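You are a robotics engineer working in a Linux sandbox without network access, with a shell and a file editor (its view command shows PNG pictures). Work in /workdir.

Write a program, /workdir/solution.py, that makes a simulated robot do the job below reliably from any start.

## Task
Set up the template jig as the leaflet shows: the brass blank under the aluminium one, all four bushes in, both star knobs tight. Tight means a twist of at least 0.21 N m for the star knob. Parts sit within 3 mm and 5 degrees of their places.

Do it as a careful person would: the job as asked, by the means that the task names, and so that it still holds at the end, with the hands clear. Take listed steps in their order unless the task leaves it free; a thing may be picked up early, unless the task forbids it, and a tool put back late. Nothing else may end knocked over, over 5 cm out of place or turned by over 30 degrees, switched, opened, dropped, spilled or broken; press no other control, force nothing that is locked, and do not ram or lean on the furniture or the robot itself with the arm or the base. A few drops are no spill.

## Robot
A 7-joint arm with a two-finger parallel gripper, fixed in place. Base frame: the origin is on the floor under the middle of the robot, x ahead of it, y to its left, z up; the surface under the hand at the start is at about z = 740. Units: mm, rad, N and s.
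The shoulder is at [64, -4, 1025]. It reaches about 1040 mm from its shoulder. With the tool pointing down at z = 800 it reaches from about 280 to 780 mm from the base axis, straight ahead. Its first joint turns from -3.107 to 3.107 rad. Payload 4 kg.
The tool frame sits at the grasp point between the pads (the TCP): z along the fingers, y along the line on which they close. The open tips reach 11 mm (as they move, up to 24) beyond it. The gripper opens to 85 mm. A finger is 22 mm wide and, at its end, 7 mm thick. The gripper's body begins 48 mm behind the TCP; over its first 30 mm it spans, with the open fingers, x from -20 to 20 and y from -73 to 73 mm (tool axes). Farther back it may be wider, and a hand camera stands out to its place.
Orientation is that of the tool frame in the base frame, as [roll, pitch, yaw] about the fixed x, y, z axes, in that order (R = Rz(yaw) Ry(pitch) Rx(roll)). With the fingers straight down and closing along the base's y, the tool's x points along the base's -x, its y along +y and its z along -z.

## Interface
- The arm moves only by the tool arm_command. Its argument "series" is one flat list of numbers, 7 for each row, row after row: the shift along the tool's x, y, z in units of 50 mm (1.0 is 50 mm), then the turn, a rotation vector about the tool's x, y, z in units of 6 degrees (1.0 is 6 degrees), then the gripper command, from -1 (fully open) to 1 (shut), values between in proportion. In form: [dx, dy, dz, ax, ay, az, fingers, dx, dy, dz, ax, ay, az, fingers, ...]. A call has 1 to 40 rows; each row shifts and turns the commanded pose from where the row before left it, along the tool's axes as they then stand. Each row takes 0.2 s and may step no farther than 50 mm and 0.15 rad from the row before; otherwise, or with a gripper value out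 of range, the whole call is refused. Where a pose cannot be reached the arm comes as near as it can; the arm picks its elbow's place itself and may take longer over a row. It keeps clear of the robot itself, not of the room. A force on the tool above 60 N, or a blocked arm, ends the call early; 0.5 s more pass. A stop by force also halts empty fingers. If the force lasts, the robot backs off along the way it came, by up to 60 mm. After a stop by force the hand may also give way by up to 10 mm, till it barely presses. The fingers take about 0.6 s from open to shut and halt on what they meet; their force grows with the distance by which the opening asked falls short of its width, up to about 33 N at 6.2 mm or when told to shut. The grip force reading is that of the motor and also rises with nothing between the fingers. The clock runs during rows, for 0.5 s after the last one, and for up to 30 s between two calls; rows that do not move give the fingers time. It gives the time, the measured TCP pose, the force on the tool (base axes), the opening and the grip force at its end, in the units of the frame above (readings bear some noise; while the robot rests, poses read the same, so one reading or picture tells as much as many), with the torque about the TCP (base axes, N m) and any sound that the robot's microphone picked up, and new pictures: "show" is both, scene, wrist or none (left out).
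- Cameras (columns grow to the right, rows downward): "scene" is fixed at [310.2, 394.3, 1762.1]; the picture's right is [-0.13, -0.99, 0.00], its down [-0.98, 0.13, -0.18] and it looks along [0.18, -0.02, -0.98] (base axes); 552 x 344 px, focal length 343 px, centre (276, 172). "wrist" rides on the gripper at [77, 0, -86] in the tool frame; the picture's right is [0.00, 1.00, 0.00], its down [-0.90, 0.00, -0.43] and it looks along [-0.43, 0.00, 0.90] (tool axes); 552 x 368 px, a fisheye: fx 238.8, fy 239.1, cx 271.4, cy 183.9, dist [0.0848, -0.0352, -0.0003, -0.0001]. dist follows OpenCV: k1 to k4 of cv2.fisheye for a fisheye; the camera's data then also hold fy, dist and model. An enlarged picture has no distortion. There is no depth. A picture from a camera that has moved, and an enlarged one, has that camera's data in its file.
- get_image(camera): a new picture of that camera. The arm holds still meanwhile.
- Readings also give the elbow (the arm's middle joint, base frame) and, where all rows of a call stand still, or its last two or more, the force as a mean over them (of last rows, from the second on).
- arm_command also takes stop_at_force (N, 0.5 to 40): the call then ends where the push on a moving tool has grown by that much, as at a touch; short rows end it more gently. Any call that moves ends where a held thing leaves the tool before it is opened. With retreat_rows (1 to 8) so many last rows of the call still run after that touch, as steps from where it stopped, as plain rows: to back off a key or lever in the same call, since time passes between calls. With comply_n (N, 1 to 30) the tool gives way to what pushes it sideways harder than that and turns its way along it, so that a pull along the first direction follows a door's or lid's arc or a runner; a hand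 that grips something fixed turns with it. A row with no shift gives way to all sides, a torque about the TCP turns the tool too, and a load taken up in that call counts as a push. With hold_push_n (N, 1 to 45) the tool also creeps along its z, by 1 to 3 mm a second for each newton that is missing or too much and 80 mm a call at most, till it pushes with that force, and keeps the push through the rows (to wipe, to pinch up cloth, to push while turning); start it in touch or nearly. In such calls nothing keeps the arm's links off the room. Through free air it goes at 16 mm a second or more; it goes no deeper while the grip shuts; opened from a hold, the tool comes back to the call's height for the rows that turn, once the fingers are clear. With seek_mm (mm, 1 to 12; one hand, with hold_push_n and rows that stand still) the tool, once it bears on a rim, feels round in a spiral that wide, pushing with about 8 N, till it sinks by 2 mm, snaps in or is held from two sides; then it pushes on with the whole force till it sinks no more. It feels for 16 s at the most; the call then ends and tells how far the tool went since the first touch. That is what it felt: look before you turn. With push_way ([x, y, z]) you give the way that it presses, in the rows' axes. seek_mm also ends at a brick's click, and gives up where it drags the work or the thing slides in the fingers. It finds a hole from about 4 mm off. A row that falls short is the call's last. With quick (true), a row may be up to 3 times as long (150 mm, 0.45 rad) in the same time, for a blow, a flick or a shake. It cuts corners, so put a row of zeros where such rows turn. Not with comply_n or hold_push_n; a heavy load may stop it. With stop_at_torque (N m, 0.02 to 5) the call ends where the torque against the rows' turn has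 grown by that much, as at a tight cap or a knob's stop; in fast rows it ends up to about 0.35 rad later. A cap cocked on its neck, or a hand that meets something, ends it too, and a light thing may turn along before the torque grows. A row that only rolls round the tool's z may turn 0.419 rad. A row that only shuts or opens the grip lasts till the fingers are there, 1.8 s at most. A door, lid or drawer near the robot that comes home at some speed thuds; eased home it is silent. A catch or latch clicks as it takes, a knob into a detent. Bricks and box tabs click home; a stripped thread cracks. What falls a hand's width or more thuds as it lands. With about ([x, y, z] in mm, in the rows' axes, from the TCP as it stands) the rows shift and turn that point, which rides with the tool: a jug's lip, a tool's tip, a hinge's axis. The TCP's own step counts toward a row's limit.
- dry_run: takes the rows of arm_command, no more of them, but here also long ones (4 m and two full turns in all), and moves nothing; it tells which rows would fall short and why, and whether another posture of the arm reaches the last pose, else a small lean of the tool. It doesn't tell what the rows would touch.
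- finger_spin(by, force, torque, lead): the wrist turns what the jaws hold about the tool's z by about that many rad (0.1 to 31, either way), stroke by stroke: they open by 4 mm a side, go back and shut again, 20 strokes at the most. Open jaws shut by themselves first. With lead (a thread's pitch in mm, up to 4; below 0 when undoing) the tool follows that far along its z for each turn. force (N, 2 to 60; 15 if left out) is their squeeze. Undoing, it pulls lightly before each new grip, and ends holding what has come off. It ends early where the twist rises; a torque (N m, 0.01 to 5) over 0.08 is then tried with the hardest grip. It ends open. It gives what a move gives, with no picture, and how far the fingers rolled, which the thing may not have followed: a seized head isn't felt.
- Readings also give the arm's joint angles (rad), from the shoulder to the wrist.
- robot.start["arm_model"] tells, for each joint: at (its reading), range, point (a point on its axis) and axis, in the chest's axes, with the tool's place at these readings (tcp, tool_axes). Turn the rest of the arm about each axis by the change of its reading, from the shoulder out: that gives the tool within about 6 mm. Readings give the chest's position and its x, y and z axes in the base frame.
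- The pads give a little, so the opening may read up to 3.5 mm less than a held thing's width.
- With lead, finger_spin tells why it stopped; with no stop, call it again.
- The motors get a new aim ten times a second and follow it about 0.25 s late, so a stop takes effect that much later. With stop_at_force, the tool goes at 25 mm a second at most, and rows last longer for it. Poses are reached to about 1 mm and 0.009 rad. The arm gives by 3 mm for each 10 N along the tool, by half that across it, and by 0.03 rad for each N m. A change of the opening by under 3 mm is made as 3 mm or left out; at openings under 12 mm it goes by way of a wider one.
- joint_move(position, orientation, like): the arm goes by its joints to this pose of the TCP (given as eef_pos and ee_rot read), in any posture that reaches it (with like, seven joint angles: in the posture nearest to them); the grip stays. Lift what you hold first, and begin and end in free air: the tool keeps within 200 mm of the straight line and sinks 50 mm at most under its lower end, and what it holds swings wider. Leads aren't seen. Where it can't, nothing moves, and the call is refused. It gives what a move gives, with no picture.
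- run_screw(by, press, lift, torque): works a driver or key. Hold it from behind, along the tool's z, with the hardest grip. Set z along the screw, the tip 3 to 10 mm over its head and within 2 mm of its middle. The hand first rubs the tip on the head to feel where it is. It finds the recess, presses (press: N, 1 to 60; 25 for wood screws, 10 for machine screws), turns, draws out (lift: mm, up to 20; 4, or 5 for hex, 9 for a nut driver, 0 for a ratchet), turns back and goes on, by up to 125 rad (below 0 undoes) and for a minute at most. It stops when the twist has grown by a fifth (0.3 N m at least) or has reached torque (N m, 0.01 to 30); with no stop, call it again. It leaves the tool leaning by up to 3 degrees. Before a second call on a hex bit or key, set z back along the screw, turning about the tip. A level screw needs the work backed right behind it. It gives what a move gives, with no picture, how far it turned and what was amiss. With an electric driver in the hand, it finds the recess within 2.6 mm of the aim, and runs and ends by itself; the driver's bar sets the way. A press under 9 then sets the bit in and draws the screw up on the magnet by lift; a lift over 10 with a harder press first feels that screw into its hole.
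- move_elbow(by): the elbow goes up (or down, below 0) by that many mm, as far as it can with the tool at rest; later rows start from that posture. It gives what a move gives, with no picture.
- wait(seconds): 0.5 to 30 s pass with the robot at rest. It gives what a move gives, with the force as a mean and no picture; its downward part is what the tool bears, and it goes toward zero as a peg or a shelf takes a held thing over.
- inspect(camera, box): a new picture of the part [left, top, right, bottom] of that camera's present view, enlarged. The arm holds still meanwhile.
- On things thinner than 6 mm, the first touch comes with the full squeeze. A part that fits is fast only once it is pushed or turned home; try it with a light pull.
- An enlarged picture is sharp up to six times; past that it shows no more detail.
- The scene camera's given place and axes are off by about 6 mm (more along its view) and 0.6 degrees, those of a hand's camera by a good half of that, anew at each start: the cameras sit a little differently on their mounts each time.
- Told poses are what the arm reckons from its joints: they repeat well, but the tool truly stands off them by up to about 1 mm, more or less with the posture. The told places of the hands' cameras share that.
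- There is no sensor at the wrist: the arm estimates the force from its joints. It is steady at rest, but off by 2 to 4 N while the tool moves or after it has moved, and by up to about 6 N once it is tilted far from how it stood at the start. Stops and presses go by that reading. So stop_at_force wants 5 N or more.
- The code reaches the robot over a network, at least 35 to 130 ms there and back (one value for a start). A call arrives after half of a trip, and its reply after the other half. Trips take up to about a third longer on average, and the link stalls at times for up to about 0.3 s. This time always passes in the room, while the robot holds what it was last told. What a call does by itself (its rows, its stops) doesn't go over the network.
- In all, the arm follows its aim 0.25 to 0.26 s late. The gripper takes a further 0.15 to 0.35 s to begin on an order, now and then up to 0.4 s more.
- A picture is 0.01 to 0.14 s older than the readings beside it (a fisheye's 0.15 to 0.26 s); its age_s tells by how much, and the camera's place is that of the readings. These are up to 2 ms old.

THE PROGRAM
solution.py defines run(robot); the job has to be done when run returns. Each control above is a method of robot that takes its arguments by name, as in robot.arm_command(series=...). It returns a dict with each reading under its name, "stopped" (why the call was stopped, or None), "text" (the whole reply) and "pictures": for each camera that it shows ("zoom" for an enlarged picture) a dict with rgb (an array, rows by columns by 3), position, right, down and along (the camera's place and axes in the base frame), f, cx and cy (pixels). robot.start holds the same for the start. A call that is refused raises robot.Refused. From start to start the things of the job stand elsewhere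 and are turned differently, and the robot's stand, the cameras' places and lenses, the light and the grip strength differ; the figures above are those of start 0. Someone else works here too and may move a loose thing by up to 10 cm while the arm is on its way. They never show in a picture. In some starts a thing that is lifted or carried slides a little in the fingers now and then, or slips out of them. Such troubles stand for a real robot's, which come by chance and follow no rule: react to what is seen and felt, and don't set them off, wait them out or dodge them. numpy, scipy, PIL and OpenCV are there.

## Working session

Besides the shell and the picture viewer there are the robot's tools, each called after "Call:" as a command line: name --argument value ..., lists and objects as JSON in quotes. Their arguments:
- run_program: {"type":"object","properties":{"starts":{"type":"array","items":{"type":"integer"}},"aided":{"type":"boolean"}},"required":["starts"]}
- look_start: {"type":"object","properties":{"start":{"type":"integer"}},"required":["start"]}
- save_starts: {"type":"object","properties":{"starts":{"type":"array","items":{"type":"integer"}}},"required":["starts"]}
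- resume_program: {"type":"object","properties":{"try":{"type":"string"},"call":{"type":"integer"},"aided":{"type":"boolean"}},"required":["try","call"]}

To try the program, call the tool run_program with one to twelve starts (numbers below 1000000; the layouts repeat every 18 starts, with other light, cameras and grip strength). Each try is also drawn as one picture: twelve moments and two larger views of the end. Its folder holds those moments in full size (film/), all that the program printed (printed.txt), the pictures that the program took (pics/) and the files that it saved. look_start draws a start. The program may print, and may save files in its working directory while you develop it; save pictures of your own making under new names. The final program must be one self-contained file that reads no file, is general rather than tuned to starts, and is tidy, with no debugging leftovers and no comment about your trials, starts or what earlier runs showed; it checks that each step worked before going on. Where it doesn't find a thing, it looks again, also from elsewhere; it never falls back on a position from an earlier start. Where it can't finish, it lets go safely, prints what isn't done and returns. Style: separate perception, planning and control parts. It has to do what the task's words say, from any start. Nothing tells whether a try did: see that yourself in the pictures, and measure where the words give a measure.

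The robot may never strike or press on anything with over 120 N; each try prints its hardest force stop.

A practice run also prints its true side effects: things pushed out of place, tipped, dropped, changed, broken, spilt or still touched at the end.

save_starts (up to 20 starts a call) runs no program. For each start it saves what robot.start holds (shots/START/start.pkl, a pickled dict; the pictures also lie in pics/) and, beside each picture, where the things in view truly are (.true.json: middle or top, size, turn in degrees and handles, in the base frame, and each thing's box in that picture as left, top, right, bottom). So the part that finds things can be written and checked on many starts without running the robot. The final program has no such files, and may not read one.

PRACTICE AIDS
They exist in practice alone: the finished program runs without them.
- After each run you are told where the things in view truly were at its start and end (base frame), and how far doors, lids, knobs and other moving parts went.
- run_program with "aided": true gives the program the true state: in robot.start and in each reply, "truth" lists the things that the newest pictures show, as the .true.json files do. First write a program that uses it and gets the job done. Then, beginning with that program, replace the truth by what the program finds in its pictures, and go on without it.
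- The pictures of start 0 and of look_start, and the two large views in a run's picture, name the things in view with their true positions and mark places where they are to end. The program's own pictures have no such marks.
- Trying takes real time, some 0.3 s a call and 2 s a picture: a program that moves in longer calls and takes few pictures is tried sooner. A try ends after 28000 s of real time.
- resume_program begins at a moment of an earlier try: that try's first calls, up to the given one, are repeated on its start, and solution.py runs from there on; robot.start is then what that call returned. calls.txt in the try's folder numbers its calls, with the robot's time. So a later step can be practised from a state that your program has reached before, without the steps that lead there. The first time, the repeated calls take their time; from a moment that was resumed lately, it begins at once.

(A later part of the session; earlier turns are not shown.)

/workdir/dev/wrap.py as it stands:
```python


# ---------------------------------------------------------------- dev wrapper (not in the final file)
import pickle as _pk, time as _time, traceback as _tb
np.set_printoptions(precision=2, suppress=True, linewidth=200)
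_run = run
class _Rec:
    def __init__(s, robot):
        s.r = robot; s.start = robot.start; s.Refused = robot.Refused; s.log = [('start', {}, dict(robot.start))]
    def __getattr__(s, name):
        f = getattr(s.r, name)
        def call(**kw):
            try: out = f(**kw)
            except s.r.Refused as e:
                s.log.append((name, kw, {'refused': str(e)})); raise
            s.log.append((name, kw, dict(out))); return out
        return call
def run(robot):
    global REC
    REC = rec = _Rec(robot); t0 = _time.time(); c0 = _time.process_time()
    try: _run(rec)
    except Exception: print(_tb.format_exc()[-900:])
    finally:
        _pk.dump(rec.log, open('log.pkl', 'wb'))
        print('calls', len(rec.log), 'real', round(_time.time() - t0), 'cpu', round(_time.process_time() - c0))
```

Call:
run_program --starts '[127,130,131,132,133,134,136,137]'

```text
start 127: the program ran to its end; ended at 1313 s after 430 calls; force stops 0; side effects: none; picture: runs/045_start127/film.png
truly, at the start (base frame, mm): locating pin middle [522.0, -541.0, 766.0], turned 180.0 degrees; locating pin middle [478.0, -541.0, 766.0], turned 180.0 degrees; brown backing board middle [190.0, -658.0, 755.0], turned 180.0 degrees; brass blank middle [5.0, -486.0, 753.0], turned 180.0 degrees; long aluminium blank middle [5.0, -658.0, 753.0], turned 180.0 degrees; red drill template middle [5.0, -572.0, 756.0], turned 180.0 degrees; large drill bush middle [583.0, -511.0, 749.0], turned 15.0 degrees; small drill bush middle [155.0, -383.0, 749.0], turned 108.0 degrees; small drill bush middle [210.0, -380.0, 749.0], turned -7.0 degrees; large drill bush middle [502.0, -589.0, 749.0], turned 89.0 degrees; blue heel spacer middle [539.0, -447.0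, 750.0], turned 172.0 degrees; strap clamp middle [465.0, -427.0, 745.0], turned -114.0 degrees; blue heel spacer middle [387.0, -397.0, 750.0], turned 39.0 degrees; strap clamp middle [274.0, -401.0, 745.0], turned 35.0 degrees; star knob middle [178.0, -594.0, 754.0], turned 70.0 degrees; star knob middle [302.0, -670.0, 754.0], turned 81.0 degrees
truly, at the end (base frame, mm): locating pin middle [313.0, -501.0, 766.0], turned 177.0 degrees; locating pin middle [207.0, -501.0, 766.0], turned 179.0 degrees; brown backing board middle [260.0, -501.0, 759.0], turned 180.0 degrees; brass blank middle [260.0, -501.0, 763.0], turned -180.0 degrees; long aluminium blank middle [260.0, -501.0, 766.0], turned -180.0 degrees; red drill template middle [260.0, -501.0, 772.0], turned -180.0 degrees; large drill bush middle [294.0, -502.0, 777.0], turned 93.0 degrees; small drill bush middle [249.0, -501.0, 777.0], turned 109.0 degrees; small drill bush middle [271.0, -502.0, 777.0], turned 52.0 degrees; large drill bush middle [226.0, -502.0, 777.0], turned 122.0 degrees; blue heel spacer middle [386.0, -501.0, 766.0], turned -143.0 degrees; strap clamp middle [360.0, -502.0, 781.0], turned 0.0 degrees; strap clamp middle [160.0, -501.0, 781.0], turned -180.0 degrees; star knob middle [160.0, -501.0, 801.0], turned 19.0 degrees; star knob middle [360.0, -501.0, 801.0], turned 9.0 degrees; brass thumb nut middle [-130.0, -569.0, 746.0], turned -90.0 degrees
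Trying again: the backing board slipped out of the fingers.
Trying again: the aluminium blank slipped out of the fingers.
Trying again: the drill template slipped out of the fingers.
Trying again: the small bush slipped out of the fingers.
Trying again: the small bush slipped out of the fingers.
Trying again: the large bush slipped out of the fingers.
Trying again: the large bush slipped out of the fingers.
The jig is set up and both knobs are tight.
calls 431 real 1304 cpu 218

start 130: the program ran to its end; ended at 1796 s after 668 calls; force stops 0; side effects: none; picture: runs/045_start130/film.png
truly, at the start (base frame, mm): locating pin middle [541.0, 522.0, 766.0], turned -90.0 degrees; locating pin middle [541.0, 478.0, 766.0], turned -90.0 degrees; brown backing board middle [658.0, 190.0, 755.0], turned -90.0 degrees; brass blank middle [486.0, 5.0, 753.0], turned -90.0 degrees; long aluminium blank middle [658.0, 5.0, 753.0], turned -90.0 degrees; red drill template middle [572.0, 5.0, 756.0], turned -90.0 degrees; large drill bush middle [627.0, 495.0, 749.0], turned 40.0 degrees; small drill bush middle [404.0, 306.0, 749.0], turned 70.0 degrees; small drill bush middle [355.0, 349.0, 749.0], turned 30.0 degrees; large drill bush middle [632.0, 422.0, 749.0], turned -75.0 degrees; blue heel spacer middle [629.0, 306.0, 750.0], turned 173.0 degrees; strap clamp middle [386.0, 442.0, 745.0], turned -170.0 degrees; blue heel spacer middle [675.0, 548.0, 750.0], turned -149.0 degrees; strap clamp middle [451.0, 553.0, 745.0], turned -43.0 degrees; star knob middle [538.0, 590.0, 754.0], turned 100.0 degrees; star knob middle [375.0, 516.0, 754.0], turned 62.0 degrees
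truly, at the end (base frame, mm): locating pin middle [502.0, 314.0, 767.0], turned -78.0 degrees; locating pin middle [502.0, 207.0, 767.0], turned -101.0 degrees; brown backing board middle [501.0, 261.0, 759.0], turned -90.0 degrees; brass blank middle [502.0, 260.0, 763.0], turned -90.0 degrees; long aluminium blank middle [502.0, 261.0, 766.0], turned -90.0 degrees; red drill template middle [502.0, 261.0, 772.0], turned -90.0 degrees; large drill bush middle [502.0, 295.0, 777.0], turned 83.0 degrees; small drill bush middle [502.0, 250.0, 777.0], turned 71.0 degrees; small drill bush middle [502.0, 272.0, 777.0], turned 20.0 degrees; large drill bush middle [502.0, 227.0, 777.0], turned -73.0 degrees; strap clamp middle [500.0, 160.0, 781.0], turned -90.0 degrees; blue heel spacer middle [502.0, 386.0, 766.0], turned -112.0 degrees; strap clamp middle [502.0, 360.0, 781.0], turned 90.0 degrees; star knob middle [501.0, 360.0, 801.0], turned 107.0 degrees; star knob middle [501.0, 160.0, 801.0], turned -14.0 degrees; brass thumb nut middle [569.0, -130.0, 746.0], turned 0.0 degrees
Trying again: the backing board slipped out of the fingers.
Trying again: the backing board did not stay as it was put.
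Trying again: the aluminium blank slipped out of the fingers.
Trying again: the aluminium blank does not go down.
Trying again: the aluminium blank does not go down.
Trying again: the aluminium blank does not go down.
Trying again: the aluminium blank does not go down.
Trying again: the aluminium blank does not go down.
Trying again: the aluminium blank does not go down.
Trying again: the aluminium blank does not go down.
Trying again: the aluminium blank did not stay as it was put.
Trying again: the aluminium blank slipped out of the fingers.
Trying again: the drill template is not where it was seen.
Trying again: the drill template slipped out of the fingers.
Trying again: the small bush slipped out of the fingers.
Trying again: the large bush slipped out of the fingers.
Trying again: the heel spacer slipped out of the fingers.
Trying again: the strap clamp slipped out of the fingers.
Trying again: the star knob slipped out of the fingers.
The jig is set up and both knobs are tight.
calls 669 real 1798 cpu 346

start 131: the program ran to its end; ended at 1594 s after 509 calls; force stops 0; side effects: none; picture: runs/045_start131/film.png
truly, at the start (base frame, mm): locating pin middle [541.0, 522.0, 766.0], turned -90.0 degrees; locating pin middle [541.0, 478.0, 766.0], turned -90.0 degrees; brown backing board middle [658.0, 190.0, 755.0], turned -90.0 degrees; brass blank middle [486.0, 5.0, 753.0], turned -90.0 degrees; long aluminium blank middle [658.0, 5.0, 753.0], turned -90.0 degrees; red drill template middle [572.0, 5.0, 756.0], turned -90.0 degrees; large drill bush middle [418.0, 397.0, 749.0], turned -110.0 degrees; small drill bush middle [590.0, 425.0, 749.0], turned 21.0 degrees; small drill bush middle [605.0, 363.0, 749.0], turned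 -14.0 degrees; large drill bush middle [321.0, 542.0, 749.0], turned -10.0 degrees; blue heel spacer middle [410.0, 173.0, 750.0], turned 2.0 degrees; strap clamp middle [656.0, 339.0, 745.0], turned -109.0 degrees; blue heel spacer middle [637.0, 493.0, 750.0], turned 76.0 degrees; strap clamp middle [709.0, 559.0, 745.0], turned 116.0 degrees; star knob middle [591.0, 518.0, 754.0], turned -91.0 degrees; star knob middle [391.0, 495.0, 754.0], turned -155.0 degrees
truly, at the end (base frame, mm): locating pin middle [501.0, 313.0, 766.0], turned -98.0 degrees; locating pin middle [501.0, 207.0, 767.0], turned -145.0 degrees; brown backing board middle [501.0, 260.0, 759.0], turned -90.0 degrees; brass blank middle [501.0, 260.0, 763.0], turned -90.0 degrees; long aluminium blank middle [501.0, 261.0, 766.0], turned -90.0 degrees; red drill template middle [501.0, 261.0, 772.0], turned -90.0 degrees; large drill bush middle [501.0, 227.0, 777.0], turned -109.0 degrees; small drill bush middle [501.0, 272.0, 777.0], turned 20.0 degrees; small drill bush middle [502.0, 250.0, 777.0], turned -22.0 degrees; large drill bush middle [501.0, 295.0, 777.0], turned 46.0 degrees; blue heel spacer middle [501.0, 134.0, 766.0], turned 5.0 degrees; strap clamp middle [501.0, 160.0, 781.0], turned -89.0 degrees; blue heel spacer middle [501.0, 386.0, 766.0], turned 86.0 degrees; strap clamp middle [501.0, 360.0, 781.0], turned 90.0 degrees; star knob middle [501.0, 360.0, 801.0], turned -81.0 degrees; star knob middle [501.0, 160.0, 801.0], turned 165.0 degrees
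Trying again: the locating pin slipped out of the fingers.
Trying again: the locating pin slipped out of the fingers.
Trying again: the locating pin slipped out of the fingers.
Trying again: the backing board slipped out of the fingers.
Trying again: the aluminium blank slipped out of the fingers.
Trying again: the drill template slipped out of the fingers.
Trying again: the small bush slipped out of the fingers.
Trying again: the large bush slipped out of the fingers.
Trying again: the heel spacer slipped out of the fingers.
Trying again: the strap clamp slipped out of the fingers.
Trying again: the strap clamp slipped out of the fingers.
Trying again: the star knob slipped out of the fingers.
The jig is set up and both knobs are tight.
calls 510 real 1657 cpu 398

start 132: the program ran to its end; ended at 1444 s after 489 calls; force stops 0; side effects: none; picture: runs/045_start132/film.png
truly, at the start (base frame, mm): locating pin middle [572.0, -541.0, 766.0], turned 180.0 degrees; locating pin middle [528.0, -541.0, 766.0], turned 180.0 degrees; brown backing board middle [240.0, -658.0, 755.0], turned 180.0 degrees; brass blank middle [55.0, -486.0, 753.0], turned 180.0 degrees; long aluminium blank middle [55.0, -658.0, 753.0], turned 180.0 degrees; red drill template middle [55.0, -572.0, 756.0], turned 180.0 degrees; large drill bush middle [335.0, -327.0, 749.0], turned 180.0 degrees; small drill bush middle [188.0, -272.0, 749.0], turned 140.0 degrees; small drill bush middle [253.0, -421.0, 749.0], turned -49.0 degrees; large drill bush middle [436.0, -399.0, 749.0], turned 83.0 degrees; blue heel spacer middle [479.0, -685.0, 750.0], turned 141.0 degrees; strap clamp middle [279.0, -583.0, 745.0], turned -50.0 degrees; blue heel spacer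 middle [380.0, -631.0, 750.0], turned -102.0 degrees; strap clamp middle [485.0, -597.0, 745.0], turned -131.0 degrees; star knob middle [406.0, -314.0, 754.0], turned -142.0 degrees; star knob middle [573.0, -426.0, 754.0], turned -131.0 degrees
truly, at the end (base frame, mm): locating pin middle [363.0, -502.0, 767.0], turned -11.0 degrees; locating pin middle [257.0, -502.0, 767.0], turned 179.0 degrees; brown backing board middle [310.0, -502.0, 759.0], turned 180.0 degrees; brass blank middle [309.0, -502.0, 763.0], turned 180.0 degrees; long aluminium blank middle [310.0, -502.0, 766.0], turned -180.0 degrees; red drill template middle [310.0, -502.0, 772.0], turned 180.0 degrees; large drill bush middle [276.0, -503.0, 777.0], turned 180.0 degrees; small drill bush middle [321.0, -503.0, 777.0], turned 81.0 degrees; small drill bush middle [299.0, -503.0, 777.0], turned -38.0 degrees; large drill bush middle [344.0, -503.0, 777.0], turned -137.0 degrees; blue heel spacer middle [436.0, -502.0, 766.0], turned 163.0 degrees; strap clamp middle [211.0, -501.0, 781.0], turned -180.0 degrees; strap clamp middle [410.0, -501.0, 781.0], turned 0.0 degrees; star knob middle [210.0, -501.0, 801.0], turned -165.0 degrees; star knob middle [410.0, -501.0, 801.0], turned -165.0 degrees; brass thumb nut middle [-80.0, -569.0, 746.0], turned -90.0 degrees
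Trying again: the locating pin slipped out of the fingers.
Trying again: the brass blank slipped out of the fingers.
Trying again: the aluminium blank slipped out of the fingers.
Trying again: the drill template slipped out of the fingers.
Trying again: the small bush slipped out of the fingers.
Trying again: the large bush slipped out of the fingers.
Trying again: the heel spacer slipped out of the fingers.
Trying again: the fingers did not close on the strap clamp.
Trying again: the strap clamp is not where it was seen.
Trying again: the star knob slipped out of the fingers.
The jig is set up and both knobs are tight.
calls 490 real 1471 cpu 282

start 133: the program ran to its end; ended at 1871 s after 602 calls; force stops 0; side effects: none; picture: runs/045_start133/film.png
truly, at the start (base frame, mm): locating pin middle [522.0, -541.0, 766.0], turned 180.0 degrees; locating pin middle [478.0, -541.0, 766.0], turned 180.0 degrees; brown backing board middle [190.0, -658.0, 755.0], turned 180.0 degrees; brass blank middle [4.0, -480.0, 753.0], turned 179.0 degrees; long aluminium blank middle [5.0, -658.0, 753.0], turned 180.0 degrees; red drill template middle [5.0, -572.0, 756.0], turned 180.0 degrees; large drill bush middle [122.0, -582.0, 749.0], turned 14.0 degrees; small drill bush middle [344.0, -612.0, 749.0], turned 128.0 degrees; small drill bush middle [21.0, -802.0, 749.0], turned -1.0 degrees; large drill bush middle [383.0, -367.0, 749.0], turned -70.0 degrees; blue heel spacer middle [490.0, -602.0, 750.0], turned 102.0 degrees; strap clamp middle [328.0, -667.0, 745.0], turned -19.0 degrees; blue heel spacer middle [331.0, -420.0, 750.0], turned -173.0 degrees; strap clamp middle [532.0, -669.0, 745.0], turned 78.0 degrees; star knob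 middle [571.0, -417.0, 754.0], turned -157.0 degrees; star knob middle [513.0, -365.0, 754.0], turned -11.0 degrees
truly, at the end (base frame, mm): locating pin middle [312.0, -500.0, 767.0], turned 164.0 degrees; locating pin middle [207.0, -500.0, 767.0], turned 172.0 degrees; brown backing board middle [259.0, -500.0, 759.0], turned 180.0 degrees; brass blank middle [259.0, -501.0, 763.0], turned 180.0 degrees; long aluminium blank middle [259.0, -500.0, 766.0], turned 180.0 degrees; red drill template middle [259.0, -500.0, 772.0], turned 180.0 degrees; large drill bush middle [293.0, -500.0, 777.0], turned 45.0 degrees; small drill bush middle [249.0, -500.0, 777.0], turned -80.0 degrees; small drill bush middle [270.0, -500.0, 777.0], turned 123.0 degrees; large drill bush middle [225.0, -500.0, 777.0], turned -73.0 degrees; blue heel spacer middle [386.0, -501.0, 766.0], turned 118.0 degrees; strap clamp middle [160.0, -501.0, 781.0], turned -180.0 degrees; strap clamp middle [360.0, -502.0, 781.0], turned 0.0 degrees; star knob middle [360.0, -501.0, 801.0], turned -167.0 degrees; star knob middle [160.0, -501.0, 801.0], turned -44.0 degrees; brass thumb nut middle [-130.0, -569.0, 746.0], turned -90.0 degrees
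Trying again: the locating pin slipped out of the fingers.
Trying again: the locating pin slipped out of the fingers.
Trying again: the backing board slipped out of the fingers.
Trying again: a large bush had to be taken out of the way.
Trying again: the backing board had to be pushed into the open.
Trying again: the brass blank slipped out of the fingers.
Trying again: the drill template slipped out of the fingers.
Trying again: the drill template had to be pushed into the open.
Trying again: the small bush slipped out of the fingers.
Trying again: the small bush had to be pushed into the open.
Trying again: the small bush slipped out of the fingers.
Trying again: the large bush slipped out of the fingers.
Trying again: the heel spacer slipped out of the fingers.
Trying again: the strap clamp slipped out of the fingers.
Trying again: the star knob slipped out of the fingers.
The jig is set up and both knobs are tight.
calls 603 real 1918 cpu 469

start 134: the program ran to its end; ended at 2022 s after 601 calls; force stops 0; side effects: none; picture: runs/045_start134/film.png
truly, at the start (base frame, mm): locating pin middle [572.0, -491.0, 766.0], turned 180.0 degrees; locating pin middle [528.0, -491.0, 766.0], turned 180.0 degrees; brown backing board middle [240.0, -608.0, 755.0], turned -180.0 degrees; brass blank middle [55.0, -436.0, 753.0], turned -180.0 degrees; long aluminium blank middle [55.0, -608.0, 753.0], turned -180.0 degrees; red drill template middle [55.0, -522.0, 756.0], turned -180.0 degrees; large drill bush middle [565.0, -432.0, 749.0], turned -34.0 degrees; small drill bush middle [643.0, -486.0, 749.0], turned 149.0 degrees; small drill bush middle [299.0, -374.0, 749.0], turned 154.0 degrees; large drill bush middle [227.0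, -370.0, 749.0], turned -103.0 degrees; blue heel spacer middle [544.0, -360.0, 750.0], turned 37.0 degrees; strap clamp middle [514.0, -588.0, 745.0], turned -126.0 degrees; blue heel spacer middle [413.0, -306.0, 750.0], turned -44.0 degrees; strap clamp middle [653.0, -554.0, 745.0], turned 168.0 degrees; star knob middle [603.0, -654.0, 754.0], turned -144.0 degrees; star knob middle [317.0, -285.0, 754.0], turned 147.0 degrees
truly, at the end (base frame, mm): locating pin middle [363.0, -452.0, 767.0], turned 169.0 degrees; locating pin middle [257.0, -451.0, 767.0], turned 168.0 degrees; brown backing board middle [310.0, -451.0, 759.0], turned -180.0 degrees; brass blank middle [310.0, -451.0, 763.0], turned 180.0 degrees; long aluminium blank middle [310.0, -451.0, 766.0], turned 180.0 degrees; red drill template middle [310.0, -451.0, 772.0], turned 179.0 degrees; large drill bush middle [344.0, -452.0, 777.0], turned -35.0 degrees; small drill bush middle [321.0, -451.0, 777.0], turned 145.0 degrees; small drill bush middle [299.0, -451.0, 777.0], turned 10.0 degrees; large drill bush middle [276.0, -451.0, 777.0], turned 169.0 degrees; blue heel spacer middle [436.0, -451.0, 766.0], turned 38.0 degrees; strap clamp middle [211.0, -451.0, 781.0], turned -179.0 degrees; strap clamp middle [410.0, -452.0, 781.0], turned 3.0 degrees; star knob middle [410.0, -451.0, 800.0], turned -63.0 degrees; star knob middle [210.0, -451.0, 801.0], turned -41.0 degrees; brass thumb nut middle [-80.0, -519.0, 746.0], turned -90.0 degrees
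Trying again: the locating pin slipped out of the fingers.
Trying again: the backing board slipped out of the fingers.
Trying again: the brass blank slipped out of the fingers.
Trying again: the brass blank had to be pushed into the open.
Trying again: the brass blank had to be pushed into the open.
Trying again: the small bush slipped out of the fingers.
Trying again: the large bush slipped out of the fingers.
Trying again: the large bush is not where it was seen.
Trying again: the strap clamp slipped out of the fingers.
Trying again: the strap clamp slipped out of the fingers.
Trying again: the star knob slipped out of the fingers.
Trying again: the star knob slipped out of the fingers.
The jig is set up and both knobs are tight.
calls 602 real 2060 cpu 567

start 136: the program ran to its end; ended at 2561 s after 745 calls; force stops 0; side effects: none; picture: runs/045_start136/film.png
truly, at the start (base frame, mm): locating pin middle [541.0, 522.0, 766.0], turned -90.0 degrees; locating pin middle [541.0, 478.0, 766.0], turned -90.0 degrees; brown backing board middle [658.0, 190.0, 755.0], turned -90.0 degrees; brass blank middle [486.0, 5.0, 753.0], turned -90.0 degrees; long aluminium blank middle [658.0, 5.0, 753.0], turned -90.0 degrees; red drill template middle [576.0, 5.0, 756.0], turned -91.0 degrees; large drill bush middle [619.0, 463.0, 749.0], turned 102.0 degrees; small drill bush middle [362.0, 417.0, 749.0], turned 139.0 degrees; small drill bush middle [407.0, 358.0, 749.0], turned -4.0 degrees; large drill bush middle [354.0, 474.0, 749.0], turned -30.0 degrees; blue heel spacer middle [434.0, 244.0, 750.0], turned -118.0 degrees; strap clamp middle [592.0, 337.0, 745.0], turned 102.0 degrees; blue heel spacer middle [312.0, 420.0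, 750.0], turned -175.0 degrees; strap clamp middle [486.0, 595.0, 745.0], turned 157.0 degrees; star knob middle [604.0, 611.0, 754.0], turned -111.0 degrees; star knob middle [647.0, 399.0, 754.0], turned 96.0 degrees
truly, at the end (base frame, mm): brown backing board middle [501.0, 260.0, 759.0], turned -90.0 degrees; red drill template middle [502.0, 261.0, 772.0], turned -90.0 degrees; large drill bush middle [502.0, 227.0, 777.0], turned 20.0 degrees; large drill bush middle [502.0, 295.0, 777.0], turned -29.0 degrees; blue heel spacer middle [501.0, 135.0, 766.0], turned -44.0 degrees; strap clamp middle [502.0, 160.0, 781.0], turned -90.0 degrees; strap clamp middle [501.0, 360.0, 781.0], turned 90.0 degrees; star knob middle [602.0, 634.0, 755.0], turned 179.0 degrees; star knob middle [501.0, 160.0, 801.0], turned 49.0 degrees; macro pad switch plate middle [492.0, -195.0, 753.0], turned -90.0 degrees; brass thumb nut middle [569.0, -130.0, 746.0], turned 0.0 degrees; yellow keycap middle [569.0, -180.0, 745.0], turned -90.0 degrees; blue keycap middle [569.0, -230.0, 745.0], turned -90.0 degrees; orange top frame middle [646.0, -195.0, 753.0], turned -90.0 degrees; red keycap middle [569.0, -280.0, 745.0], turned -90.0 degrees; green keycap middle [569.0, -330.0, 745.0], turned -90.0 degrees
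Trying again: the locating pin slipped out of the fingers.
Trying again: the locating pin slipped out of the fingers.
Trying again: the locating pin did not stay as it was put.
Trying again: the brass blank slipped out of the fingers.
Trying again: the small bush slipped out of the fingers.
Trying again: the strap clamp slipped out of the fingers.
Trying again: the star knob slipped out of the fingers.
Stopping: no star knob is to be found.
Not done: star knob not in place; star knob not tight
calls 746 real 2711 cpu 1059

start 137: the program ran to its end; ended at 1218 s after 388 calls; force stops 0; side effects: none; picture: runs/045_start137/film.png
truly, at the start (base frame, mm): locating pin middle [541.0, 472.0, 766.0], turned -90.0 degrees; locating pin middle [541.0, 428.0, 766.0], turned -90.0 degrees; brown backing board middle [658.0, 140.0, 755.0], turned -90.0 degrees; brass blank middle [486.0, -45.0, 753.0], turned -90.0 degrees; long aluminium blank middle [658.0, -45.0, 753.0], turned -90.0 degrees; red drill template middle [572.0, -45.0, 756.0], turned -90.0 degrees; large drill bush middle [587.0, 306.0, 749.0], turned 59.0 degrees; small drill bush middle [307.0, 350.0, 749.0], turned 41.0 degrees; small drill bush middle [448.0, 410.0, 749.0], turned -132.0 degrees; large drill bush middle [615.0, 371.0, 749.0], turned -159.0 degrees; blue heel spacer middle [353.0, 544.0, 750.0], turned -157.0 degrees; strap clamp middle [599.0, 96.0, 745.0], turned -79.0 degrees; blue heel spacer middle [493.0, 413.0, 750.0], turned -114.0 degrees; strap clamp middle [705.0, 484.0, 745.0], turned -110.0 degrees; star knob middle [606.0, 494.0, 754.0], turned -22.0 degrees; star knob middle [413.0, 305.0, 754.0], turned -47.0 degrees
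truly, at the end (base frame, mm): locating pin middle [502.0, 263.0, 767.0], turned -81.0 degrees; locating pin middle [502.0, 157.0, 767.0], turned -79.0 degrees; long aluminium blank middle [502.0, 210.0, 766.0], turned -90.0 degrees; red drill template middle [503.0, 210.0, 772.0], turned -90.0 degrees; large drill bush middle [503.0, 176.0, 777.0], turned 60.0 degrees; small drill bush middle [502.0, 221.0, 777.0], turned 43.0 degrees; small drill bush middle [503.0, 199.0, 777.0], turned -144.0 degrees; large drill bush middle [502.0, 244.0, 777.0], turned -162.0 degrees; blue heel spacer middle [502.0, 336.0, 766.0], turned -37.0 degrees; strap clamp middle [500.0, 110.0, 781.0], turned -90.0 degrees; strap clamp middle [501.0, 310.0, 781.0], turned 90.0 degrees; star knob middle [501.0, 310.0, 801.0], turned -26.0 degrees; star knob middle [501.0, 110.0, 801.0], turned -76.0 degrees; template jig leaflet middle [851.0, 197.0, 873.0], turned -94.0 degrees; brass thumb nut middle [569.0, -180.0, 746.0], turned 0.0 degrees
Trying again: the backing board slipped out of the fingers.
Trying again: the small bush slipped out of the fingers.
Trying again: the heel spacer slipped out of the fingers.
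Trying again: the strap clamp slipped out of the fingers.
Trying again: the star knob slipped out of the fingers.
The jig is set up and both knobs are tight.
calls 389 real 1289 cpu 206
```

```bash
cd /workdir; sed -n '/PICK backing/,/PICK drill/p' runs/045_start130/trace.txt | cut -c1-150 | tr -s ' ' | awk 'NR<52 || NR>125' | head -90; grep -A22 "DROP star" runs/045_start136/trace.txt | cut -c1-120 | head -26
```

```text
#62 PICK backing board at [658.19 190.06 754.92] tilt 0.1 cost 0.8 lean 0.1/0.0 play 6.0 short 4.3 sight 0.75
#70 DROP backing board 8 8 [501.4 259.8 834.3]
#70 Trying again: the backing board slipped out of the fingers.
#76 examine backing board [501. 260. 759.] h1 -> [537.14 248.46 759.38] 0.71 tilt 0.1
#76 searched; truth []
#78 PICK backing board at [537.22 248.74 759.37] tilt 0.1 cost 1.4 lean 0.1/0.0 play 6.0 short 1.3 sight 0.72
#84 hand 0.64 off [ 1.33 -0.03 0.14] [-0. -0.1 1. ] guide 0.12 [0. 0.]
#86 down [-0.18 -0.3 1.23] of 39.0 F [-1.2, 0.8, 5.8] 
#90 Trying again: the backing board did not stay as it was put.
#96 examine backing board [501. 260. 759.] h1 -> [500.99 258.97 758.85] 0.67 tilt 0.0
#96 searched; truth []
#98 PICK brass blank at [486.32 5.14 753.47] tilt 0.2 cost 0.8 lean 0.2/0.0 play 6.0 short 4.3 sight 0.87
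#104 hand 0.82 off [-0.21 -0.1 -0.21] [-0. 0. -0.] guide 0.18 [0. 0.]
#107 down [-0.07 -0.15 0.65] of 33.0 F [1.2, -1.1, -0.3] row 10:
#111 back 0.78 off [ 0.43 -0.23 -0.1 ] [-0.2 0. -0.1]
#113 PICK aluminium blank at [658.2 4.82 753.52] tilt 0.2 cost 0.8 lean 0.2/0.0 play 6.0 short 4.3 sight 0.89
#121 DROP aluminium blank 6 14 [588.1 118.6 842.8]
#121 Trying again: the aluminium blank slipped out of the fingers.
#123 overlook [588. 118. 750.] True
#129 examine aluminium blank [618. 64. 751.] h0 -> [618.77 73.18 758.72] 0.81 tilt 10.2
#129 searched; truth []
#131 PICK aluminium blank at [618.8 73.55 758.32] tilt 10.2 cost 1.4 lean 10.2/0.0 play 6.0 short 2.8 sight 0.89
#137 hand 0.79 off [ 0.77 -0.03 -3.93] [-11.9 -6.9 -0.5] guide 0.14 [0. 0.]
#140 down [ 0.88 0.21 15.9 ] of 30.0 F [2.0, -0.6, 3.7] row 6: 
#143 hand 0.82 off [-0.01 -0. -0.13] [-0.1 0.2 -0. ] guide 0.17 [0. 0.]
#145 down [-0.51 -0.05 16.53] of 30.0 F [0.2, 0.5, 2.9] row 6: 
#146 seek [ 0.49 2.15 15.33] t 347.4
#150 hand 0.83 off [-0.01 0.01 0.02] [-0.1 0.1 -0. ] guide 0.15 [0. 0.]
#153 down [ 0.57 -0.17 16.41] of 30.0 F [0.1, 0.9, 3.5] row 6: 
#154 seek [ 3.67 1.53 12.91] t 372.9
#158 hand 0.82 off [-0.19 0.04 -0.03] [-0.2 -0. 0.4] guide 0.15 [0. 0.]
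#162 down [ 1.19 -0.25 16.01] of 30.0 F [0.6, -1.0, 2.8] row 6: 
#163 seek [ 3.99 2.85 13.81] it sank and bears agai t 393.9
#164 Trying again: the aluminium blank does not go down.
#166 hand 0.85 off [ 0.04 -0. -0.17] [-0.1 -0.1 0. ] guide 0.25 [0. 0.]
#168 down [0.81 0.59 4.64] of 5.7 F [-0.2, 0.2, 3.7] row 3: 
#171 hand 0.86 off [ 0.01 -0.01 -0.07] [-0.1 -0. -0. ] guide 0.25 [0. 0.]
#173 down [0.12 0.2 4.71] of 5.7 F [-0.9, 0.1, 3.9] row 3: 
#176 hand 0.85 off [-0.01 -0.01 -0.01] [-0.1 0. -0. ] guide 0.26 [0. 0.]
#178 down [-0.4 0.09 4.73] of 5.7 F [1.0, -2.0, 3.1] row 3: 
#181 hand 0.86 off [ 0.01 -0.01 -0.04] [-0.1 -0. -0. ] guide 0.26 [0. 0.]
#183 down [-0.61 0.4 4.87] of 5.7 F [0.8, -0.7, 4.2] row 3: 
#184 Trying again: the aluminium blank does not go down.
#186 hand 0.86 off [-0.01 0. -0.01] [-0.1 0. -0. ] guide 0.17 [0. 0.]
#188 down [-0.52 0.08 4.88] of 5.7 F [1.3, -0.3, 3.4] row 3: 
#191 hand 0.85 off [-0. -0.01 -0.02] [-0.1 0. -0. ] guide 0.25 [0. 0.]
#193 down [-0.43 0.08 5.11] of 5.7 F [-0.8, 1.1, 4.8] row 3: 
#196 hand 0.86 off [ 0.01 -0.01 -0.02] [-0.1 -0. -0. ] guide 0.26 [0. 0.]
#198 down [ 0.26 -0.11 4.93] of 5.7 F [1.7, -0.8, 3.7] row 3: 
#201 hand 0.87 off [-0.01 -0. 0.03] [-0.1 0. -0. ] guide 0.18 [0. 0.]
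#203 down [0.74 0.29 5.11] of 5.7 F [0.9, -0.9, 3.7] row 3: 
#443 DROP star knob 3 20 [595.4 588.7 858.6]
#443 Trying again: the star knob slipped out of the fingers.
#449   examine star knob [603. 608. 754.] h1 -> none 0.34
#451   overlook [597. 593. 750.] True
#457   examine star knob [549. 531. 773.] h0 -> none 0.29
#459   overlook [522. 560. 750.] True
#461   overlook [702. 560. 750.] True
#467   examine star knob [559. 511. 752.] h0 -> none 0.43
#469   overlook [521. 360. 750.] True
#475   examine star knob [542. 461. 773.] h0 -> none 0.36
#477   overlook [701. 360. 750.] True
#484   examine star knob [775. 505. 752.] h0 -> none 0.40
#486   overlook [342. 560. 750.] True
#492   examine star knob [203. 505. 752.] h0 -> none 0.30
#499   examine star knob [204. 552. 752.] h0 -> none 0.00
#501   overlook [341. 360. 750.] True
#507   examine star knob [203. 359. 752.] h0 -> none 0.32
#513   examine star knob [203. 270. 752.] h0 -> none 0.24
#516   overlook [521. 160. 750.] True
#522   examine star knob [531. 297. 777.] h0 -> none 0.40
#528   examine star knob [525. 257. 788.] h0 -> none 0.30
#530   overlook [701. 160. 750.] True
#537   examine star knob [838.  51. 752.] h0 -> none 0.00
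```

```bash
cd /workdir; wc -l src/*.py; cat dev/build.sh; cat dev/inject.py; ls runs | tail -20
```

```text
   395 src/1_models.py
   468 src/2_perception.py
   464 src/3_planning.py
   560 src/4_control.py
  1887 src/all.py
  3774 total
#!/bin/bash
cd /workdir; cat src/[1-4]_*.py > src/all.py
if [ "$1" = final ]; then cp src/all.py solution.py; else cat src/all.py dev/wrap.py $1 > solution.py; fi
python3 -c "import ast;ast.parse(open('/workdir/solution.py').read())"; wc -l solution.py
# fault injection for practice only: lets the held part go somewhere on its way
_RNG=None; _DONE=set(); _travel=Job.travel; _fill=Job.fill
def _fill2(s,seat): s._seat=seat; return _fill(s,seat)
Job.fill=_fill2
def _travel2(s,goal):
    global _RNG
    if _RNG is None: _RNG=np.random.default_rng(int(s.arm.lens['rgb'].sum())+SEED)
    if s.held and s._seat not in _DONE:
        _DONE.add(s._seat)
        if _RNG.random()<CHANCE.get(s.held.shape.name,0.5):
            arm=s.arm; pts=np.vstack([hand_points(round(arm.opening),0),carry(s.held.pose,s.held.shape.shell)])
            path=route(s.terrain(),arm.aim,goal,pts); k=int(np.clip(_RNG.uniform(-0.1,1.15),0,1)*len(path))
            arm.follow(path[:max(k-2,0)]); arm.aim_fingers(s.transfer.grasp.width+12); arm.follow(path[max(k-2,0):k+1],still=2)
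            arm.follow([raised(arm.aim,10)]); arm.grip(0); _p('DROP',s.held.shape.name,k,len(path),arm.pose[:3,3]); s.check_hold()
    _travel(s,goal)
Job.travel=_travel2
SEED=3; CHANCE={}
038_start129
039_start115
040_start115
041_start118
042_start128
043_start117
043_start122
043_start123
043_start124
043_start125
043_start126
044_start124
045_start127
045_start130
045_start131
045_start132
045_start133
045_start134
045_start136
045_start137
```

```bash
cd /workdir; cat src/1_models.py
```

```text
"""Sets up the template jig as its leaflet shows.

  geometry    poses, and the solids that everything is built from
  models      the parts of the kit, their seats on the base, and the hand
  perception  finds parts by their edges in the pictures, and maps the bench
  planning    chooses grasps, viewpoints and routes that are in reach and clear
  control     moves the arm, and checks each step of the job

Units are mm, rad and N. A pose is a 4 x 4 matrix, in the robot's base frame unless told otherwise.
"""
from dataclasses import dataclass
from functools import cached_property, lru_cache
from itertools import product

import cv2
import numpy as np
from numpy.linalg import inv, norm
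from scipy.optimize import least_squares
from scipy.spatial.distance import cdist
from scipy.spatial.transform import Rotation


class Setback(Exception):
    """A step did not work, but may if it is tried afresh."""


class Unfinished(Exception):
    """The job cannot go on."""


# ======================================================================================== geometry

UP = np.array([0.0, 0.0, 1.0])


def pose(at=(0, 0, 0), turn=(0, 0, 0)):
    """The pose at a point, turned by a rotation vector."""
    matrix = np.eye(4)
    matrix[:3, :3] = cv2.Rodrigues(np.array(turn, float))[0]
    matrix[:3, 3] = at
    return matrix


def rolled(angle):
    return pose(turn=(angle, 0, 0))


def pitched(angle):
    return pose(turn=(0, angle, 0))


def yawed(angle):
    return pose(turn=(0, 0, angle))


def raised(poses, height):
    return pose((0, 0, height)) @ poses


def carry(poses, points):
    """Points of a frame as seen from outside it; takes one pose or a stack of them."""
    moved = np.asarray(points) @ poses[..., :3, :3].swapaxes(-1, -2)
    return moved + (poses[:3, 3] if poses.ndim == 2 else poses[:, None, :3, 3])


def turn_of(matrix):
    return Rotation.from_matrix(matrix[..., :3, :3]).as_rotvec()


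def heading_of(poses):
    return np.arctan2(poses[..., 1, 0], poses[..., 0, 0])


def nudged(start, by, axes):
    """A pose shifted and turned by six numbers, along and about the axes of another frame."""
    return axes @ pose(by[:3], by[3:6]) @ inv(axes) @ start


def wrap(angle):
    return (angle + np.pi) % (2 * np.pi) - np.pi


class Prism:
    """An upright block with rounded corners, given by its half sizes."""
    SKIN = 0.15  # a line of sight may graze it this deeply

    def __init__(self, half_x, half_y, low, high, corner=0.0, x=0.0, y=0.0):
        self.half = np.array([half_x, half_y, (high - low) / 2])
        self.centre = np.array([x, y, (low + high) / 2])
        self.low, self.high, self.corner = low, high, corner

    def distance(self, xy):
        """How far points, given from the centre, lie outside the outline."""
        over = np.abs(xy) - self.half[:2] + self.corner
        return norm(np.maximum(over, 0), axis=-1) + np.minimum(over.max(-1), 0) - self.corner

    def contour(self, angles):
        ways = np.stack([np.cos(angles), np.sin(angles)], 1)
        return np.sign(ways) * (self.half[:2] - self.corner) + self.corner * ways

    def rim(self, z, spacing=None):
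        """Points and tangents spread evenly round the outline, at a height."""
        loop = self.contour((np.arange(241) + 0.5) * np.pi / 120)
        run = np.r_[0, np.cumsum(norm(np.diff(loop, axis=0), axis=1))]
        count = int(np.ceil(run[-1] / spacing if spacing else 5 * np.sqrt(run[-1])))

        def along(offset):
            at = ((np.arange(count) + 0.5) * run[-1] / count + offset) % run[-1]
            return np.stack([np.interp(at, run, loop[:, 0]) + self.centre[0],
                             np.interp(at, run, loop[:, 1]) + self.centre[1], np.full(count, z)], 1)

        tangents = along(0.2) - along(-0.2)
        return along(0), tangents / norm(tangents, axis=1, keepdims=True)

    def flanks(self, eye):
        """Points on the two lines where a cylinder's side turns away from the eye."""
        away = eye[:2] - self.centre[:2]
        if self.corner < self.half[0] or norm(away) <= self.corner:
            return np.zeros((0, 3))
        angles = np.arctan2(away[1], away[0]) + np.array([-1, 1]) * np.arccos(self.corner / norm(away))
        heights = np.arange(self.low + 1.5, self.high - 1, 2.0)
        feet = self.contour(angles) + self.centre[:2]
        return np.array([[*foot, z] for foot in feet for z in heights]).reshape(-1, 3)

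    def hides(self, points, eye):
        """Whether the block lies between each point and the eye."""
        start, way = points - self.centre, eye - points + 1e-9
        first, second = (self.SKIN - self.half - start) / way, (self.half - self.SKIN - start) / way
        enter = np.maximum(np.minimum(first, second).max(1), 0)
        leave = np.minimum(np.maximum(first, second).min(1), 1)
        hidden = enter < leave
        if hidden.any():
            steps = np.linspace(enter[hidden], leave[hidden], 9)[..., None]
            hidden[hidden] = self.distance(start[hidden, :2] + steps * way[hidden, :2]).min(0) < -self.SKIN
        return hidden

    def shell(self, spacing):
        """Points all over the block's sides and through the middle of its ends."""
        heights = np.linspace(self.low, self.high, int(np.ceil(2 * self.half[2] / spacing)) + 1)
        ends = [self.centre + [0, 0, side * self.half[2]] for side in (-1, 1)]
        corners = self.contour(np.pi * np.array([0.25, 0.75, 1.25, 1.75])) + self.centre[:2]
        return np.vstack([self.rim(z, spacing)[0] for z in heights] + ends
                         + [[*corner, z] for corner in corners for z in heights])


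class Star(Prism):
    """An upright block with six lobes, from its radius along x and its radius along y."""

    def __init__(self, radius_x, radius_y, low, high, x=0.0, y=0.0):
        outer = max(radius_x, radius_y)
        super().__init__(outer, outer, low, high, 0.0, x, y)
        self.mean, self.wave = (radius_x + radius_y) / 2, (radius_x - radius_y) / 2

    def radius(self, angles):
        return self.mean + self.wave * np.cos(6 * angles)

    def distance(self, xy):
        return norm(xy, axis=-1) - self.radius(np.arctan2(xy[..., 1], xy[..., 0]))

    def contour(self, angles):
        return self.radius(angles)[:, None] * np.stack([np.cos(angles), np.sin(angles)], 1)


def cylinder(radius, low, high, x=0.0, y=0.0):
    return Prism(radius, radius, low, high, radius, x, y)


# ========================================================================================== models

@dataclass(frozen=True, eq=False)
class Grip:
    """A pair of opposite faces to hold a part by."""
    width: float
    frame: np.ndarray  # midway between the faces, with y across them
    half_x: float      # half the size of the faces; nought where the pads meet a round side
    half_z: float
    cost: float


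def by_sides(width, low, high, half_length=0.0, heading=0.0, cost=0.0):
    return Grip(width, pose((0, 0, (low + high) / 2), (0, 0, heading)), half_length, (high - low) / 2, cost)


def by_ends(height, half_x, half_y):
    """The last resort for a part that lies toppled against something."""
    return Grip(height, pose((0, 0, height / 2), (-np.pi / 2, 0, 0)), half_x, half_y, 5)


@dataclass(eq=False)
class Shape:
    """A kind of thing. Its frame lies in the middle of its underside, with z up as it is fitted."""
    name: str
    prisms: list          # the bulkiest comes first
    holes: tuple = ()
    colour: str = None
    turns: int = 1        # how many turns about z look alike
    flips: bool = False   # whether it looks alike upside down
    stands: tuple = (0,)  # how high over the table it may be found upright, the usual first
    tilts: tuple = ()     # the degrees by which it can lie toppled
    grips: tuple = ()
    skews: tuple = (0,)   # the angles by which the jaws may come down askew, to turn it square as they close
    drop: float = 0.0     # how far it may slide into its seat by its own weight
    sure: float = 0.5     # the score from which it counts as seen

    @cached_property
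    def height(self):
        return max(prism.high for prism in self.prisms)

    @property
    def thin(self):
        """Whether finger tips only catch it, as it lies on the ground, if they touch the ground too."""
        return self.height < 7

    @cached_property
    def rims(self):
        rims = [block.rim(z) for block in (*self.prisms, *self.holes) for z in (block.low, block.high)]
        return np.vstack([points for points, _ in rims]), np.vstack([tangents for _, tangents in rims])

    @cached_property
    def radius(self):
        return norm(self.rims[0][:, :2], axis=1).max()

    @cached_property
    def span(self):
        """How far it reaches from its middle."""
        return norm(self.rims[0] - UP * self.height / 2, axis=1).max()

    @cached_property
    def shell(self):
        return np.vstack([prism.shell(8) for prism in self.prisms])

    @cached_property
    def surface(self):
        return np.vstack([self.rims[0], self.shell])

    @cached_property
    def symmetries(self):
        sides = [np.eye(4)] + [pose((0, 0, self.height), (np.pi, 0, 0))] * self.flips
        return np.array([side @ yawed(2 * np.pi * i / self.turns) for side in sides for i in range(self.turns)])

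    def rest(self, tilt):
        """The pose in which it lies on the plane z = 0, tilted by some degrees, over the origin."""
        lying = rolled(np.radians(tilt)) @ pose((0, 0, -self.height / 2))
        return raised(lying, -carry(lying, self.rims[0])[:, 2].min())

    def hides(self, points, eye):
        return np.any([prism.hides(points, eye) for prism in self.prisms], axis=0)

    def edges(self, eye):
        """Points and tangents of the edges that show from a point in the shape's frame."""
        flanks = np.vstack([prism.flanks(eye) for prism in self.prisms])
        points = np.vstack([self.rims[0], flanks])
        tangents = np.vstack([self.rims[1], np.tile(UP, (len(flanks), 1))])
        shown = ~self.hides(points, eye)
        return points[shown], tangents[shown]


@dataclass(eq=False)
class Thing:
    shape: Shape
    pose: np.ndarray
    score: float = 0.0  # the share of its edges that the pictures bear out

    @property
    def middle(self):
        return carry(self.pose, UP * self.shape.height / 2)

    @property
    def tilt(self):
        upness = np.clip(self.pose[2, 2], -1, 1)
        return np.arccos(abs(upness) if self.shape.flips else upness)

    @property
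    def outline(self):
        return carry(self.pose, self.shape.rims[0])

    @property
    def seen(self):
        return self.score > self.shape.sure

    def nearest(self, goal):
        """Of the poses that look alike, the one that is turned least from a goal."""
        alike = self.pose @ self.shape.symmetries
        return alike[norm(turn_of(inv(goal) @ alike), axis=1).argmin()]

    def hides(self, points, eye):
        inward = inv(self.pose)
        return self.shape.hides(carry(inward, points), carry(inward, eye))


ROUND = 24  # the turns in which a round part is offered to the planner
SIDES = (1, -1)
PIN_X, STUD_X, PEG_X, SOCKET_X = 53.0, 100.0, 126.0, 22.0
STUD_TOP, PEG_TOP, BATTEN_HEIGHT, PIN_FOOT = 62.7, 50.6, 12.0, 4.5


def plate(name, colour, thickness, bores=()):
    holes = [cylinder(radius, 0, thickness, side * x) for x, radius in ((PIN_X, 5.45), *bores) for side in SIDES]
    return Shape(name, [Prism(75, 28, 0, thickness, 4)], holes, colour, turns=2, flips=True,
                 stands=(BATTEN_HEIGHT, 0), grips=[by_sides(56, 0, thickness, 71)], drop=7, sure=0.65)


def bush(name, colour, head, shank, bore):
    prisms = [cylinder(head, 8, 17.4), cylinder(head - 0.6, 12, 18), cylinder(shank, 1, 8), cylinder(shank - 1, 0, 4)]
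    return Shape(name, prisms, [cylinder(bore, 0, 18)], colour, turns=ROUND, tilts=(66, 90, 180),
                 grips=[by_sides(2 * head, 8, 18), by_ends(18, 3, 3)], drop=3)


BASE = Shape(
    'base',
    [Prism(145, 45, 0, 16)]
    + [cylinder(radius, 16, top, side * x) for side in SIDES
       for x, radius, top in ((STUD_X, 4, STUD_TOP - 1), (STUD_X, 3, STUD_TOP),
                              (PEG_X, 3, PEG_TOP - 1.2), (PEG_X, 1.8, PEG_TOP))]
    + [Star(5.33, 6.0, 16, 16.8, x * 132.2, y * 33.1) for x, y in product(SIDES, SIDES)],
    [cylinder(5.25, PIN_FOOT, 16, side * PIN_X) for side in SIDES], turns=2, sure=0.4)
HOLDER = Shape('pin holder', [Prism(39, 15.5, 0, 20)], [cylinder(5.8, 4, 20, side * SOCKET_X) for side in SIDES],
               'wood', turns=2, sure=0.4)
BATTENS = Shape('battens', [Prism(5, 39, 0, BATTEN_HEIGHT, x=side * 37.5) for side in SIDES])  # under each plate
PIN = Shape('locating pin', [cylinder(5, 1.5, 43.5), cylinder(3.5, 0, 45)], turns=ROUND, flips=True,
            stands=(), tilts=(90,), grips=[by_sides(10, 21, 45), by_ends(45, 3, 3)], drop=3, sure=0.45)
BOARD = plate('backing board', 'wood', 6)
BRASS_BLANK = plate('brass blank', 'brass', 3)
ALUMINIUM_BLANK = plate('aluminium blank', 'grey', 3)
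TEMPLATE = plate('drill template', 'red', 8, ((34, 6.85), (11, 5.0)))
PLATES = (BOARD, BRASS_BLANK, ALUMINIUM_BLANK, TEMPLATE)
LARGE_BUSH = bush('large bush', 'grey', 9.5, 6.5, 3.4)
SMALL_BUSH = bush('small bush', None, 8.0, 4.7, 1.95)
THUMB_NUT = Shape('thumb nut', [cylinder(9, 2.6, 11.8), cylinder(8.5, 6, 12.5)], [cylinder(2.85, 0, 12.5)],
                  'brass', turns=ROUND)  # of another kit, and much like a bush
SPACER = Shape('heel spacer', [cylinder(11, 0, 20)], [cylinder(3.4, 0, 20)], 'blue', turns=ROUND, flips=True,
               tilts=(90,), grips=[by_sides(22, 0, 20), by_ends(20, 8, 8)], drop=6)
CLAMP = Shape('strap clamp', [Prism(37, 11, 0, 10, 3)], [cylinder(4.73, 0, 10), cylinder(3.7, 0, 10, 26)], 'grey',
              flips=True, tilts=(90,), skews=(0, 0.2, -0.2), drop=4,
              grips=[by_sides(22, 0, 10, 30), by_sides(22, 0, 10, 30, np.pi), by_ends(10, 30, 11),
                     by_sides(74, 0, 10, 7, np.pi / 2, 2), by_sides(74, 0, 10, 7, -np.pi / 2, 2)])
KNOB = Shape('star knob', [Star(16.3, 12.2, 18, 28.7), cylinder(8, 0, 18)], (), 'grey',
             turns=6, tilts=(69, 90, 180), drop=3,
             grips=[by_sides(29.4, 17, 29, 8), by_sides(32.6, 17, 29, 0, np.pi / 2, 3), by_ends(28.7, 6, 6)])


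@dataclass(frozen=True)
class Seat:
    """Where a part belongs, in the base's frame."""
    shape: Shape
    x: float
    z: float
    yaw: float = 0.0

    @property
    def pose(self):
        return pose((self.x, 0, self.z), (0, 0, self.yaw))


KNOB_TRAVEL = 7.7  # from where a knob rests on the end of the thread down to the clamp
SEATS = (  # in the leaflet's order
    *(Seat(PIN, side * PIN_X, PIN_FOOT) for side in SIDES),
    Seat(BOARD, 0, 16),
    Seat(BRASS_BLANK, 0, 22),
    Seat(ALUMINIUM_BLANK, 0, 25),
    Seat(TEMPLATE, 0, 28),
    *(Seat(SMALL_BUSH, side * 11, 28) for side in SIDES),
    *(Seat(LARGE_BUSH, side * 34, 28) for side in SIDES),
    *(Seat(SPACER, side * PEG_X, 16) for side in SIDES),
    *(Seat(CLAMP, side * STUD_X, 36, np.arccos(side)) for side in SIDES),
    *(Seat(KNOB, side * STUD_X, 46 + KNOB_TRAVEL) for side in SIDES),
)

FULL_OPENING = 85.0
PAD_HALF = 11.0


def finger_tip(opening):
    """How far the fingers reach beyond the TCP: they swing on links, and so advance as they shut."""
    return np.sqrt(57.15 ** 2 - (opening / 2 - 5.1) ** 2) - 32.2


def finger_prisms(opening, play=0.0):
    """Pads, finger backs and knuckles in the tool frame, swept over some more opening on each side."""
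    tip = finger_tip(opening)
    return [Prism(half_x, (thick + play) / 2, tip - back, tip - front, y=side * (opening + thick + play) / 2)
            for half_x, thick, front, back in ((PAD_HALF, 7, 0, 37), (9, 14, 7, 37), (20, 28, 37, 65))
            for side in SIDES]


PALM = Prism(20, 73, -100, -42)
WRIST = [cylinder(52, -360, -92),                 # the wrist itself
         Prism(26, 23, -130, -78, x=81),          # the camera
         Prism(32, 56, -170, -129, 20, x=60),     # the vision module
         Prism(16, 24, -135, -78, x=-43)]         # the cable box


def hand_at(tool, opening):
    """What the wrist camera sees of the hand."""
    return Thing(Shape('hand', finger_prisms(opening) + [PALM]), tool)
```

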